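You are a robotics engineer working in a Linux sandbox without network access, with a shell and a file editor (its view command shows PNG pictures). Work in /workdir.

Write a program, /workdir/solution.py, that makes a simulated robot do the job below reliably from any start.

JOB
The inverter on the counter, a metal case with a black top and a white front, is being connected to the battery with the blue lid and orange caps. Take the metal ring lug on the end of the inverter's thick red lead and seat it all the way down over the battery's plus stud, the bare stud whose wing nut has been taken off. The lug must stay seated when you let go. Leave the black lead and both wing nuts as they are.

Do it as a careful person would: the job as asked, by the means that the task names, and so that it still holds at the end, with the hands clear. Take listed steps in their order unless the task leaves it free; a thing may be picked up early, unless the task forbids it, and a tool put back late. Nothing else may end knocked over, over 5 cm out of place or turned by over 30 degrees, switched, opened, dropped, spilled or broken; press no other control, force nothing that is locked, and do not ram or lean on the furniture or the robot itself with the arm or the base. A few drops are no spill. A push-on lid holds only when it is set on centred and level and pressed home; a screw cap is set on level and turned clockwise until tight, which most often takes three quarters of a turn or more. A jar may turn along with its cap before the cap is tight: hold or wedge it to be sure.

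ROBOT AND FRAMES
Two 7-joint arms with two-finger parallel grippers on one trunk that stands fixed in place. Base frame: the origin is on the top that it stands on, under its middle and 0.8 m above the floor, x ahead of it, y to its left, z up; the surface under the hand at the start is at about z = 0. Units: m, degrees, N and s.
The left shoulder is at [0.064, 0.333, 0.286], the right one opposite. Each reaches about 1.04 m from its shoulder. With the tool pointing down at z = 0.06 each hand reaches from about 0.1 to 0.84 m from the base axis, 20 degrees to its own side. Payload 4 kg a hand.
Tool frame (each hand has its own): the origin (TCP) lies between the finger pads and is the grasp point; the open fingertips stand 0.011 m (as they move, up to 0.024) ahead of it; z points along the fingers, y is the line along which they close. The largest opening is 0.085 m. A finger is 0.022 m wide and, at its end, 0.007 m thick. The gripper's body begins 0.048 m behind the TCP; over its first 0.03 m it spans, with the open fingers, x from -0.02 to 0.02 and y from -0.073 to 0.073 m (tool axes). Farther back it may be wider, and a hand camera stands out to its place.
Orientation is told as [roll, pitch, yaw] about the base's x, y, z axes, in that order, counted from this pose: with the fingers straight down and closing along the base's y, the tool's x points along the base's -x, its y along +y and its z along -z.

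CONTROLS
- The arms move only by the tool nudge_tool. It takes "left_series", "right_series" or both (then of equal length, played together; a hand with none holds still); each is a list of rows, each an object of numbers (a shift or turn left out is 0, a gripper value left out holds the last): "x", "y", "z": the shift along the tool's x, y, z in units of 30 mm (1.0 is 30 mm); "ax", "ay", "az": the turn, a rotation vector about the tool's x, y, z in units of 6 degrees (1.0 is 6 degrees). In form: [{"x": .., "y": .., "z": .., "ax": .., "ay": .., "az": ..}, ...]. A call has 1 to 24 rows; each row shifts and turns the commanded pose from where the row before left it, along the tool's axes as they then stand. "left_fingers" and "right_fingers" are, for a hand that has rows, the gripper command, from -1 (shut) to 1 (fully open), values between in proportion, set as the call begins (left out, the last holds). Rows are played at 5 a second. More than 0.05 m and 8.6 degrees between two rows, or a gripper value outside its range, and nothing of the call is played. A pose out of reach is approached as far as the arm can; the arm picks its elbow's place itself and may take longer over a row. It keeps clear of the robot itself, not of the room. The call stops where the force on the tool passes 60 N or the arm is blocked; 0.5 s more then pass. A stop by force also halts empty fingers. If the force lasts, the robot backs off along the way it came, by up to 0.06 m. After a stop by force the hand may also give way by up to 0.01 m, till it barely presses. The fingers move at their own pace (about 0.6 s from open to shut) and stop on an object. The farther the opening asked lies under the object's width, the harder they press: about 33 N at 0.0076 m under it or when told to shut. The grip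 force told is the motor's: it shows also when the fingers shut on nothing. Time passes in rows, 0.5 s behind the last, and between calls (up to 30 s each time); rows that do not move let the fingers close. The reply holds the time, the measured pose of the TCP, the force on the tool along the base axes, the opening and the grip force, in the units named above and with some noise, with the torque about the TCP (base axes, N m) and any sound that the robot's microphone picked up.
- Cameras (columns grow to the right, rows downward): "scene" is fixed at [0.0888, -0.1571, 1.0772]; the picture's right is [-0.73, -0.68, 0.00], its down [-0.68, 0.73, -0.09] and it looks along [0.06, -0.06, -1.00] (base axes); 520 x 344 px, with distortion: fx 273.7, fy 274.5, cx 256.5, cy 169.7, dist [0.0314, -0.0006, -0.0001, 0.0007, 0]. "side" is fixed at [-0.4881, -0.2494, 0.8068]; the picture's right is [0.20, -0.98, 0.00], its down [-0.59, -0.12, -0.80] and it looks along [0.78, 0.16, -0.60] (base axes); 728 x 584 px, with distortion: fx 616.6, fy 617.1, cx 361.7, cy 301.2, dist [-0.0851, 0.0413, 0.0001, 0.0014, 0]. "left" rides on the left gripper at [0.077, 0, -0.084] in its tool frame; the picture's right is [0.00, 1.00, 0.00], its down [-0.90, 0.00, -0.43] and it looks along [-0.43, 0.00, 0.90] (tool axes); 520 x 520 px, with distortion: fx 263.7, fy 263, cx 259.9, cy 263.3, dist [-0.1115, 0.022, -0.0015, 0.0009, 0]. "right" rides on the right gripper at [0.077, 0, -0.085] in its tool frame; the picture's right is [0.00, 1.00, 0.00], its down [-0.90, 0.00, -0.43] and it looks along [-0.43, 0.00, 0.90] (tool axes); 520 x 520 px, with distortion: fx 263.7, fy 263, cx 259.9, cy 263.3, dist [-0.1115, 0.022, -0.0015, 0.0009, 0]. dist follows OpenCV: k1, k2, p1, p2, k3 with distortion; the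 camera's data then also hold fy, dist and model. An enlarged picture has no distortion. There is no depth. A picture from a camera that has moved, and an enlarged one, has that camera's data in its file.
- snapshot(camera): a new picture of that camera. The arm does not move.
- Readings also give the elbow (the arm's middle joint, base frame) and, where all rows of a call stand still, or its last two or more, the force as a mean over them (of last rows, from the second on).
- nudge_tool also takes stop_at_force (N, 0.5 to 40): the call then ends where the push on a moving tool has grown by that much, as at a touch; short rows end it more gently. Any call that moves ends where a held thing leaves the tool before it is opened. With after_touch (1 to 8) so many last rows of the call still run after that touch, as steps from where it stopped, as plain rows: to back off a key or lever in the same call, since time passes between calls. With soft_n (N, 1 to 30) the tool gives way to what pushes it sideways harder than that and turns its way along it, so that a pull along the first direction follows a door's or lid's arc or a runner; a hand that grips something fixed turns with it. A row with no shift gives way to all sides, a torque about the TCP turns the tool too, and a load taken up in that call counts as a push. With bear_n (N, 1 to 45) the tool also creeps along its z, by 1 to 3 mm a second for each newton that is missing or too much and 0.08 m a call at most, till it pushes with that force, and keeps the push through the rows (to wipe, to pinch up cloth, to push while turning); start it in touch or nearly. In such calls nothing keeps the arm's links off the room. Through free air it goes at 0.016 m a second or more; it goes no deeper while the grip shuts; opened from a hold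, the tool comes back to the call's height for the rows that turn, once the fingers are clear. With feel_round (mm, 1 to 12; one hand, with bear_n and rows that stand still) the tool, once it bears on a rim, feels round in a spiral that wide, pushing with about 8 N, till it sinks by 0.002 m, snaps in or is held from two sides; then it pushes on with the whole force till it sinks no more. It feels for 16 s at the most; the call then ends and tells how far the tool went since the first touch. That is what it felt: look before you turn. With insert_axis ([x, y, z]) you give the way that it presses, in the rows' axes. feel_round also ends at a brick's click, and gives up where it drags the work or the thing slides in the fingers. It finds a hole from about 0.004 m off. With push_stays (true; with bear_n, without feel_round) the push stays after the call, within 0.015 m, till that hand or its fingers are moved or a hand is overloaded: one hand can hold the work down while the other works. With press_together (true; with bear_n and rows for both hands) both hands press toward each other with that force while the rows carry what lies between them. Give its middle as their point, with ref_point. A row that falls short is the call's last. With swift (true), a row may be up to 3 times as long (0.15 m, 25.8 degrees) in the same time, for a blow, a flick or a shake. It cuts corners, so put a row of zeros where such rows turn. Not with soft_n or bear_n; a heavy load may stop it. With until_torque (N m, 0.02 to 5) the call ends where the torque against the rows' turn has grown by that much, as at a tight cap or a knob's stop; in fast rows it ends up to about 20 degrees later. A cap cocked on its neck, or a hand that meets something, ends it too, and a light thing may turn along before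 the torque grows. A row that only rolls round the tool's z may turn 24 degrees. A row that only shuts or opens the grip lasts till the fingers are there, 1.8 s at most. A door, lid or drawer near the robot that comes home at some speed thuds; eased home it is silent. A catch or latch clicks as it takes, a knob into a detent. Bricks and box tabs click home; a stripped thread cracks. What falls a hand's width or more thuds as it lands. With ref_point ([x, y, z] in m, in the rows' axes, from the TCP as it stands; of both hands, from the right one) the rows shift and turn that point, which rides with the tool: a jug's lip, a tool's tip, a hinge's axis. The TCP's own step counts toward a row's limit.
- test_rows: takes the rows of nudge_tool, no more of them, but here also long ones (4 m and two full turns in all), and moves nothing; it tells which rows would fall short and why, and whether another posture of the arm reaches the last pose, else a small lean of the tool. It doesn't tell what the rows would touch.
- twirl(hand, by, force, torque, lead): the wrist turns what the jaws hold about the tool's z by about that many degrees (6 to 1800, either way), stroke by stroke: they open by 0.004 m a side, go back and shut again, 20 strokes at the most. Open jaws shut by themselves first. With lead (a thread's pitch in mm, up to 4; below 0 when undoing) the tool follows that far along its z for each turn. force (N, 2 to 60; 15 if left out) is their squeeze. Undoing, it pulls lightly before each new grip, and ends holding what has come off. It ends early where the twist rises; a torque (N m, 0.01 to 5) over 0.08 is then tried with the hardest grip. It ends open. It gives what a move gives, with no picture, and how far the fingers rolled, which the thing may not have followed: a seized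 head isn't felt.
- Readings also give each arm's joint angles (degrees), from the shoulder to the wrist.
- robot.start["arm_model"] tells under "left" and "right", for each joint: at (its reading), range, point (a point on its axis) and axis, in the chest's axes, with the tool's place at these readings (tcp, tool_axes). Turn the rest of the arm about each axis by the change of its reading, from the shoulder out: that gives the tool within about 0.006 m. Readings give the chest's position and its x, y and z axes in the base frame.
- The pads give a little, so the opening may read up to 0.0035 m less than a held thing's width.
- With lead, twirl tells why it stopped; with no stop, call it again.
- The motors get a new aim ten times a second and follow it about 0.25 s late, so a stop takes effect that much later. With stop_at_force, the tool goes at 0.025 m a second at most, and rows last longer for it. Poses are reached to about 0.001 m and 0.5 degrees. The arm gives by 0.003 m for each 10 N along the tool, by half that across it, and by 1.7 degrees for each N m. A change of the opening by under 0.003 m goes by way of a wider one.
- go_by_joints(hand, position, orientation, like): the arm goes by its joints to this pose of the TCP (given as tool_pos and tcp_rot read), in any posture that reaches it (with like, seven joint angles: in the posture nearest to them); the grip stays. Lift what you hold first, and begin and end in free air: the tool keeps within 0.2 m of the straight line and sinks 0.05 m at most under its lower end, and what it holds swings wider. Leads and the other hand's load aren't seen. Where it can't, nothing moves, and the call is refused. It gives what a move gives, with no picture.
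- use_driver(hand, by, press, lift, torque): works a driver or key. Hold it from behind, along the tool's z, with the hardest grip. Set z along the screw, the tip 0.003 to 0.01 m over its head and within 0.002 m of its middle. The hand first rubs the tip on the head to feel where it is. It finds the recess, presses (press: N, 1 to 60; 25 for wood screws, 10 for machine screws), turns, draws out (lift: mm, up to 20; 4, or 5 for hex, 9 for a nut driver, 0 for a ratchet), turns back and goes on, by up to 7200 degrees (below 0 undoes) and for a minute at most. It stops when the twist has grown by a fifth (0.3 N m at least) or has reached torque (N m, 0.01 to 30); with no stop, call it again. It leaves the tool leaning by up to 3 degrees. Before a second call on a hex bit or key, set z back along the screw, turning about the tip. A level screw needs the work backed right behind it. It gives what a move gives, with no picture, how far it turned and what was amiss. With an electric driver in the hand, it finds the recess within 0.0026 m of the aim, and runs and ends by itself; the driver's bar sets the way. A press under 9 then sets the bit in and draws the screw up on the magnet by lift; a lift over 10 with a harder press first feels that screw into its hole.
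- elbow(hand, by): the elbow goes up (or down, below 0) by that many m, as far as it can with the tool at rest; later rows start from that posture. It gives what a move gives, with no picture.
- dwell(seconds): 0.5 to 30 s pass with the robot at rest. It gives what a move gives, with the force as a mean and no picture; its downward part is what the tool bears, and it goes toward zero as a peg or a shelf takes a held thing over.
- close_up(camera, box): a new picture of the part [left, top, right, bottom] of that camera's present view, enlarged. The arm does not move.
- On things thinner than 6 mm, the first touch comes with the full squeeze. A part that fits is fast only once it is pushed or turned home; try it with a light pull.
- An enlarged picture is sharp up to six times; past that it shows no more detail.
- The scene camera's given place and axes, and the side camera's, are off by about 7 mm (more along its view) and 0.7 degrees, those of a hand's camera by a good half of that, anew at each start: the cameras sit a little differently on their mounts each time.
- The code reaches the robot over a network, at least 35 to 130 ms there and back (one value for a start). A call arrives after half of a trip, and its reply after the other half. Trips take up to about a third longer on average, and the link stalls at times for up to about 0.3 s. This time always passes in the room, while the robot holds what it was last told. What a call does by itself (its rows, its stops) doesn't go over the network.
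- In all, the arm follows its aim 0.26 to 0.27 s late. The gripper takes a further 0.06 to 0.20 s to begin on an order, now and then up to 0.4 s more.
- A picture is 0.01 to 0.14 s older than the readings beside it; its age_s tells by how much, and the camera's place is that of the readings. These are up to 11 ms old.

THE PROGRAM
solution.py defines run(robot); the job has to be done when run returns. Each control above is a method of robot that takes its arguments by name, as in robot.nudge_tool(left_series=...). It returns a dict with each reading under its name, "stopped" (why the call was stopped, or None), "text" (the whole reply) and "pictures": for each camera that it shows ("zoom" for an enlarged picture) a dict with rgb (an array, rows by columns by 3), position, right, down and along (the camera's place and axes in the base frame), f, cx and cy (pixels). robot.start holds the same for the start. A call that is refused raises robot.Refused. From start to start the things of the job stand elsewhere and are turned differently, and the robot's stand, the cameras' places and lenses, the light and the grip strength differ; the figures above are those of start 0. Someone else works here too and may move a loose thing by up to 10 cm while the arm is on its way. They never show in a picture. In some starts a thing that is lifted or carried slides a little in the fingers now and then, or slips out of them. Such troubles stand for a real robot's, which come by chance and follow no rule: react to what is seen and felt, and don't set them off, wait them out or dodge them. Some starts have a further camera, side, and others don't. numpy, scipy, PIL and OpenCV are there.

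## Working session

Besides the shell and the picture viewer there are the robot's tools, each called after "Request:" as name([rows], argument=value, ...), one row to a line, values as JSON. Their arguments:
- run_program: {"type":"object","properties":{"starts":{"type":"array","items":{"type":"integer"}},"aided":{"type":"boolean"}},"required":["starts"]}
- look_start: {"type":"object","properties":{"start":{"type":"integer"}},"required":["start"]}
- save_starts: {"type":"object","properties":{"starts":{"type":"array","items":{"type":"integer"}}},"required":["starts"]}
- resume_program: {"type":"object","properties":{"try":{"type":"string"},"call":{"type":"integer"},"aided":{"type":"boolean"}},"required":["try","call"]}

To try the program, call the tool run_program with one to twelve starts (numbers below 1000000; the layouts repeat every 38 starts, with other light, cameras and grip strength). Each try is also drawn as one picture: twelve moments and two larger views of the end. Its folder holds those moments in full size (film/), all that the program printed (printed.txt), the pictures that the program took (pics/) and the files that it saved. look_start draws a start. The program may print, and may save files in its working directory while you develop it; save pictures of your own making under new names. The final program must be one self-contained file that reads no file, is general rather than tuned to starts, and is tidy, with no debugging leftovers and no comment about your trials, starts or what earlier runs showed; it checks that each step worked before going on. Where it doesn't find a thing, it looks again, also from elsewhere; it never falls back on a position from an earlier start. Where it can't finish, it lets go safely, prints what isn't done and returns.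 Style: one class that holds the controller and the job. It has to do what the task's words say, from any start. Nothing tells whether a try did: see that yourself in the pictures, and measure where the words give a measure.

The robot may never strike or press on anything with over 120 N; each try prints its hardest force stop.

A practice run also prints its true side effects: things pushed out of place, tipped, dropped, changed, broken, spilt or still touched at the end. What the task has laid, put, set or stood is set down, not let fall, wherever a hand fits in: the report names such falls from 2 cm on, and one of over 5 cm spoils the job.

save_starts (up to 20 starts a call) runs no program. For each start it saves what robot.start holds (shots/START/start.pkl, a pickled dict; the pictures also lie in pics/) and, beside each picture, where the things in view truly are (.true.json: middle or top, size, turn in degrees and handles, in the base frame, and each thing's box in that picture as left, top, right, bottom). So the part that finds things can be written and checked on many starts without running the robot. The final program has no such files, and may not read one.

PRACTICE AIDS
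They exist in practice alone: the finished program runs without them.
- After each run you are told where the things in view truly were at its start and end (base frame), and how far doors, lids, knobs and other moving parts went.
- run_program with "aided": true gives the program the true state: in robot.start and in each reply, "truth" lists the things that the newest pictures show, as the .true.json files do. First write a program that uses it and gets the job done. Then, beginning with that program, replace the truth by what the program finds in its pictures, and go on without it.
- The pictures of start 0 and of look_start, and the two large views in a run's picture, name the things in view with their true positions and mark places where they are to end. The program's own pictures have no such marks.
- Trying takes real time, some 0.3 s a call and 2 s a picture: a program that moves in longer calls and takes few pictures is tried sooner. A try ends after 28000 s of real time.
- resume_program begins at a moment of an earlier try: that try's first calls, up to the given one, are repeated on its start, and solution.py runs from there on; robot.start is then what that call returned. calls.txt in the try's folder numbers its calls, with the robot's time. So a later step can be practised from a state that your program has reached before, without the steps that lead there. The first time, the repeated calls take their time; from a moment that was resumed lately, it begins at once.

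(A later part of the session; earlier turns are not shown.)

View /workdir/runs/072_start1004/film.png

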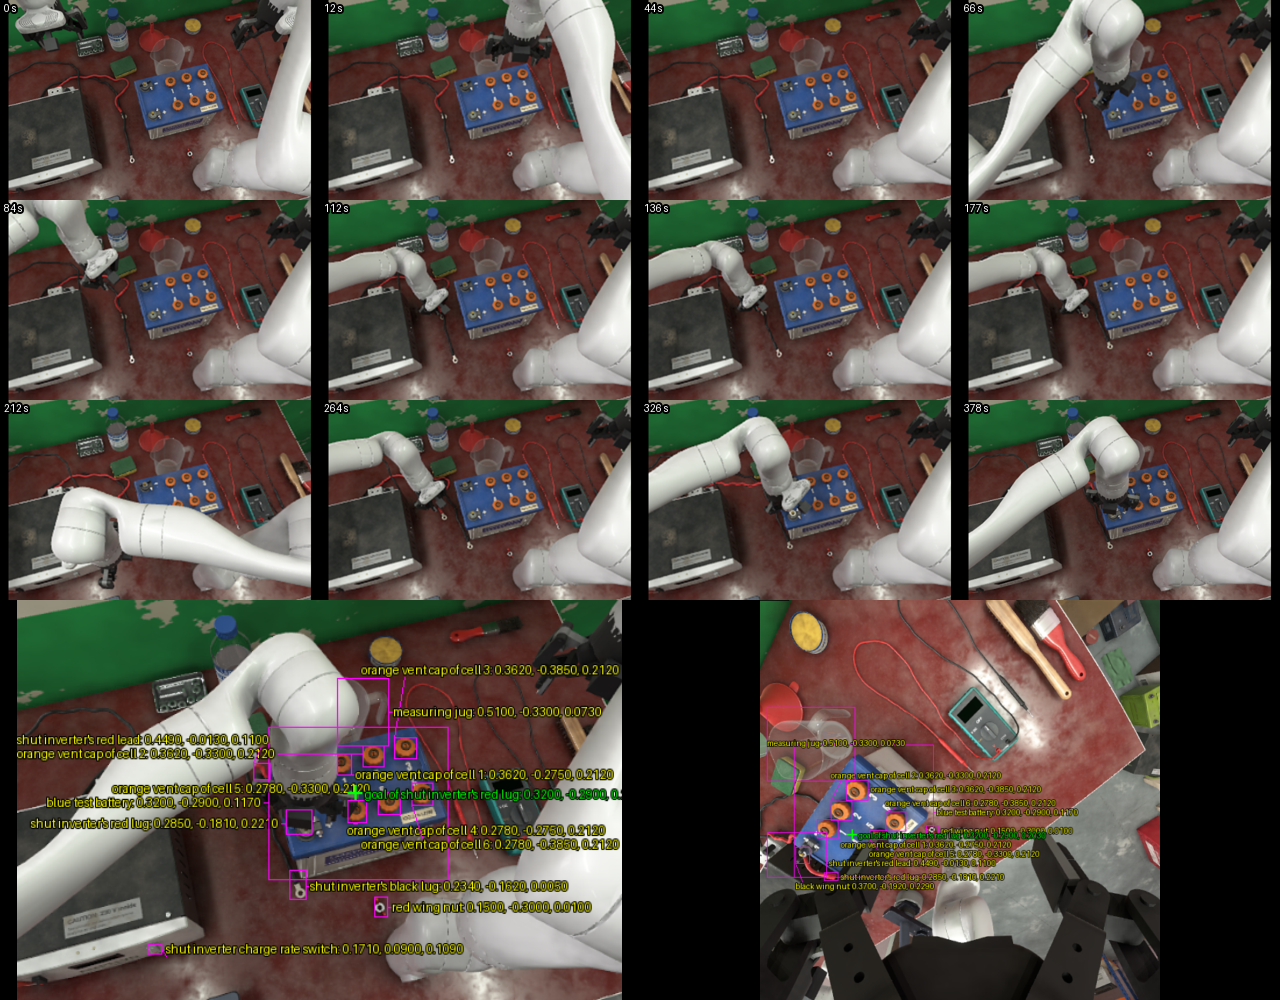

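```bash
cd /workdir && cat > dev/mp.py <<'E'
"""mp.py out cols size rundir n,n,... montage from pics/"""
import sys,glob,cv2,numpy as np
out,cols,size,run=sys.argv[1],int(sys.argv[2]),int(sys.argv[3]),sys.argv[4]; ims=[]
for n in sys.argv[5].split(','):
    f=sorted(glob.glob(f'/workdir/runs/{run}/pics/{int(n):03d}_*.png'))[0]
    im=cv2.resize(cv2.imread(f),(size,size),interpolation=cv2.INTER_AREA); cv2.putText(im,f.split('/')[-1],(3,14),0,0.5,(0,255,255),1); ims.append(im)
while len(ims)%cols: ims.append(np.zeros_like(ims[0]))
cv2.imwrite(out,np.vstack([np.hstack(ims[i:i+cols]) for i in range(0,len(ims),cols)]))
E
python3 dev/mp.py /tmp/m.png 4 400 072_start1004 21,50,61,77,100,131,145,155; sed -n 42,92p runs/072_start1004/calls.txt | tr '\n' ';'; grep -vE "stud:|mount:|candidates" runs/064_start16/log.txt | cut -c1-170 | sed -n 5,36p
```

```text
42 72.9 s nudge_tool;43 72.9 s close_up;44 78.3 s test_rows;45 82.4 s nudge_tool;46 84.2 s nudge_tool;47 92.5 s nudge_tool;48 93.5 s nudge_tool;49 93.6 s close_up;50 95.6 s nudge_tool;51 96.6 s nudge_tool;52 97.6 s nudge_tool;53 98.6 s nudge_tool;54 102.2 s nudge_tool;55 105.8 s nudge_tool;56 109.3 s nudge_tool;57 111.7 s nudge_tool;58 112.5 s nudge_tool;59 114.4 s nudge_tool;60 115.8 s nudge_tool;61 116.8 s nudge_tool;62 116.9 s close_up;63 122.2 s nudge_tool;64 123.2 s nudge_tool;65 125.2 s nudge_tool;66 126.2 s nudge_tool;67 128.0 s nudge_tool;68 129.1 s nudge_tool;69 131.1 s nudge_tool;70 132.1 s nudge_tool;71 133.1 s nudge_tool;72 134.1 s nudge_tool;73 135.1 s nudge_tool;74 136.1 s nudge_tool;75 141.2 s nudge_tool;76 146.2 s nudge_tool;77 147.0 s nudge_tool;78 148.0 s nudge_tool;79 152.0 s nudge_tool;80 153.1 s nudge_tool;81 153.1 s close_up;82 158.9 s nudge_tool;83 162.9 s nudge_tool;84 167.9 s nudge_tool;85 172.9 s nudge_tool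;86 174.0 s nudge_tool;87 175.0 s nudge_tool;88 177.0 s nudge_tool;89 178.6 s nudge_tool;90 180.7 s nudge_tool;91 181.7 s nudge_tool;92 186.7 s nudge_tool;[42 62.1] lug: [  0.3566  -0.0967   0.0093 201.1046   2.4414  -3.8847] | 0.39 err [ 0.8 -0.3  5.3] 1.1 tilt 4
[43 62.1] plan: left cost 1.3 gap 0.020 grasp [   0.3879   -0.0835    0.0338 -153.8954  -15.        3.    ] flip False skew 5.0 turn 25 | 0 
[49 81.1] close lug: [  0.355   -0.0967   0.0096 198.4426  -0.1113   0.377 ] | 0.42 err [-0.5 -0.8  4.8] -1.6 tilt 4
[54 95.6] landed: 0.0 [-0.0002  0.0003 -0.0067 -0.0046 -0.3    -0.    ] | 0 
[55 97.3] grasped: [   0.3864   -0.0847    0.0276 -154.4     -15.2       3.    ] 0.0109 34.6 | 0 
[58 99.7] held: [   0.3564   -0.1007    0.0226 -155.6671    1.0488    9.9443] | [ 0.21 -0.21  0.37 -0.84 -1.95  1.16 10.04] err [ 2.1  1.3 -3.9] -2.7 tilt 19
[58 99.7] held: [   0.3497   -0.0981    0.0408 -154.7     -21.0344  -41.8111] | [  0.08   7.48  -3.81  -0.74  -0.98 -20.92 -41.71] err [-4.5  2.2  6.7] -1.7 tilt 19
[61 108.0] tug: [   0.3838   -0.0723    0.0402 -174.2     -15.2       3.    ] [0.0, 0.4, -1.2] | 0 
[62 109.3] tug: [   0.3815   -0.0662    0.0417 -188.8     -15.4       3.2   ] [0.2, -0.1, -1.0] | 0 
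[67 115.1] tug: [   0.3808   -0.0683    0.0647 -186.6     -15.1       2.7   ] [-0.2, -0.1, -0.3] | 0 
[71 119.8] carry: [   0.3868   -0.084     0.0575 -154.5     -15.        3.1   ] [0.2, -0.9, -0.7] | 0 
[73 121.9] carry: [   0.3874   -0.0837    0.0642 -153.8     -15.        3.    ] [0.0, -1.3, -0.5] | 0 
[74] heard: thud
[74] stopped stopped in row 22 (left hand): the held thing left the tool; the commanded pose is now the measured one
[74 127.1] SETBACK: the lug slipped out of the fingers | 0 
[80 139.1] battery: [  0.321   -0.2895 270.    ] | 0.82 err [1.  0.5] 0.0
[87 148.4] lug: [  0.331   -0.0748   0.0111 170.3278   7.761   -1.2582] | 0.46 err [ 1.8  0.1 -0.2] -1.7 tilt 42
[87 148.4] wound: -52.595499032493194 | 0 
[97 166.7] lug: [  0.3327  -0.0761   0.0213 172.8513   3.1922  -2.8582] | 0.35 err [ 3.9 -0.5  8.5] 0.9 tilt 42
[98 166.7] plan: left cost 1.4 gap 0.017 grasp [   0.3643   -0.0789    0.0456 -202.1487    9.        3.    ] flip False skew -15.0 turn 58 | 0 
[104 186.2] close lug: [  0.3285  -0.0698   0.0206 166.711   -4.2416 -18.8394] | 0.55 err [-0.6  3.3  5.3] -5.3 tilt 42
[110 201.8] landed: 0.0 [ 0.0001  0.001  -0.0076 -0.3513 -0.1     0.1   ] | 0 
[111 203.6] grasped: [   0.3599   -0.0757    0.0385 -202.3       8.8       3.2   ] 0.0104 34.9 | 0 
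[113 206.7] carry: [   0.3598   -0.0763    0.068  -202.4       8.8       3.1   ] [-0.7, 0.4, -0.8] | 0 
[115 208.8] carry: [   0.3644   -0.0786    0.0757 -202.        9.1       3.    ] [-0.4, 0.9, -1.1] | 0 
[118 219.3] carry: [   0.3639   -0.0783    0.2799 -202.        8.9       2.9   ] [0.1, 1.8, -3.2] | 0 
[120 224.0] carry: [   0.3363   -0.1445    0.2797 -144.4       8.7       3.2   ] [0.4, 2.0, -2.0] | 0 
[121 224.0] held: [   0.3091   -0.1655    0.25   -143.5994   11.6044    3.7574] | [ 0.88  4.34 -0.56 -1.87  0.65 15.95  3.76] err [ 0.2  1.1 -1.2] 0.4 tilt 22
[126 232.5] over: [-0.0004 -0.0006  0.0001  0.0168 -0.0508 -0.2678] [1.7, 3.4, -3.6] | 0 
[127 232.5] held: [   0.27     -0.1925    0.249  -144.1428    2.919    -0.5933] | [ 0.89 -0.18 -0.04 -0.2   0.07 -0.03 -0.32] err [-0.1  0.2 -0.9] 0.9 tilt 14
[138 247.7] down: False [-0.     -0.0002 -0.0106  0.0047  0.012  -0.2915] [-1.5, 1.3, -0.6] | 0 
[139 249.1] hooked: True [ 0.0001 -0.0005 -0.0005 -0.2     0.1     0.    ] | 0 
```

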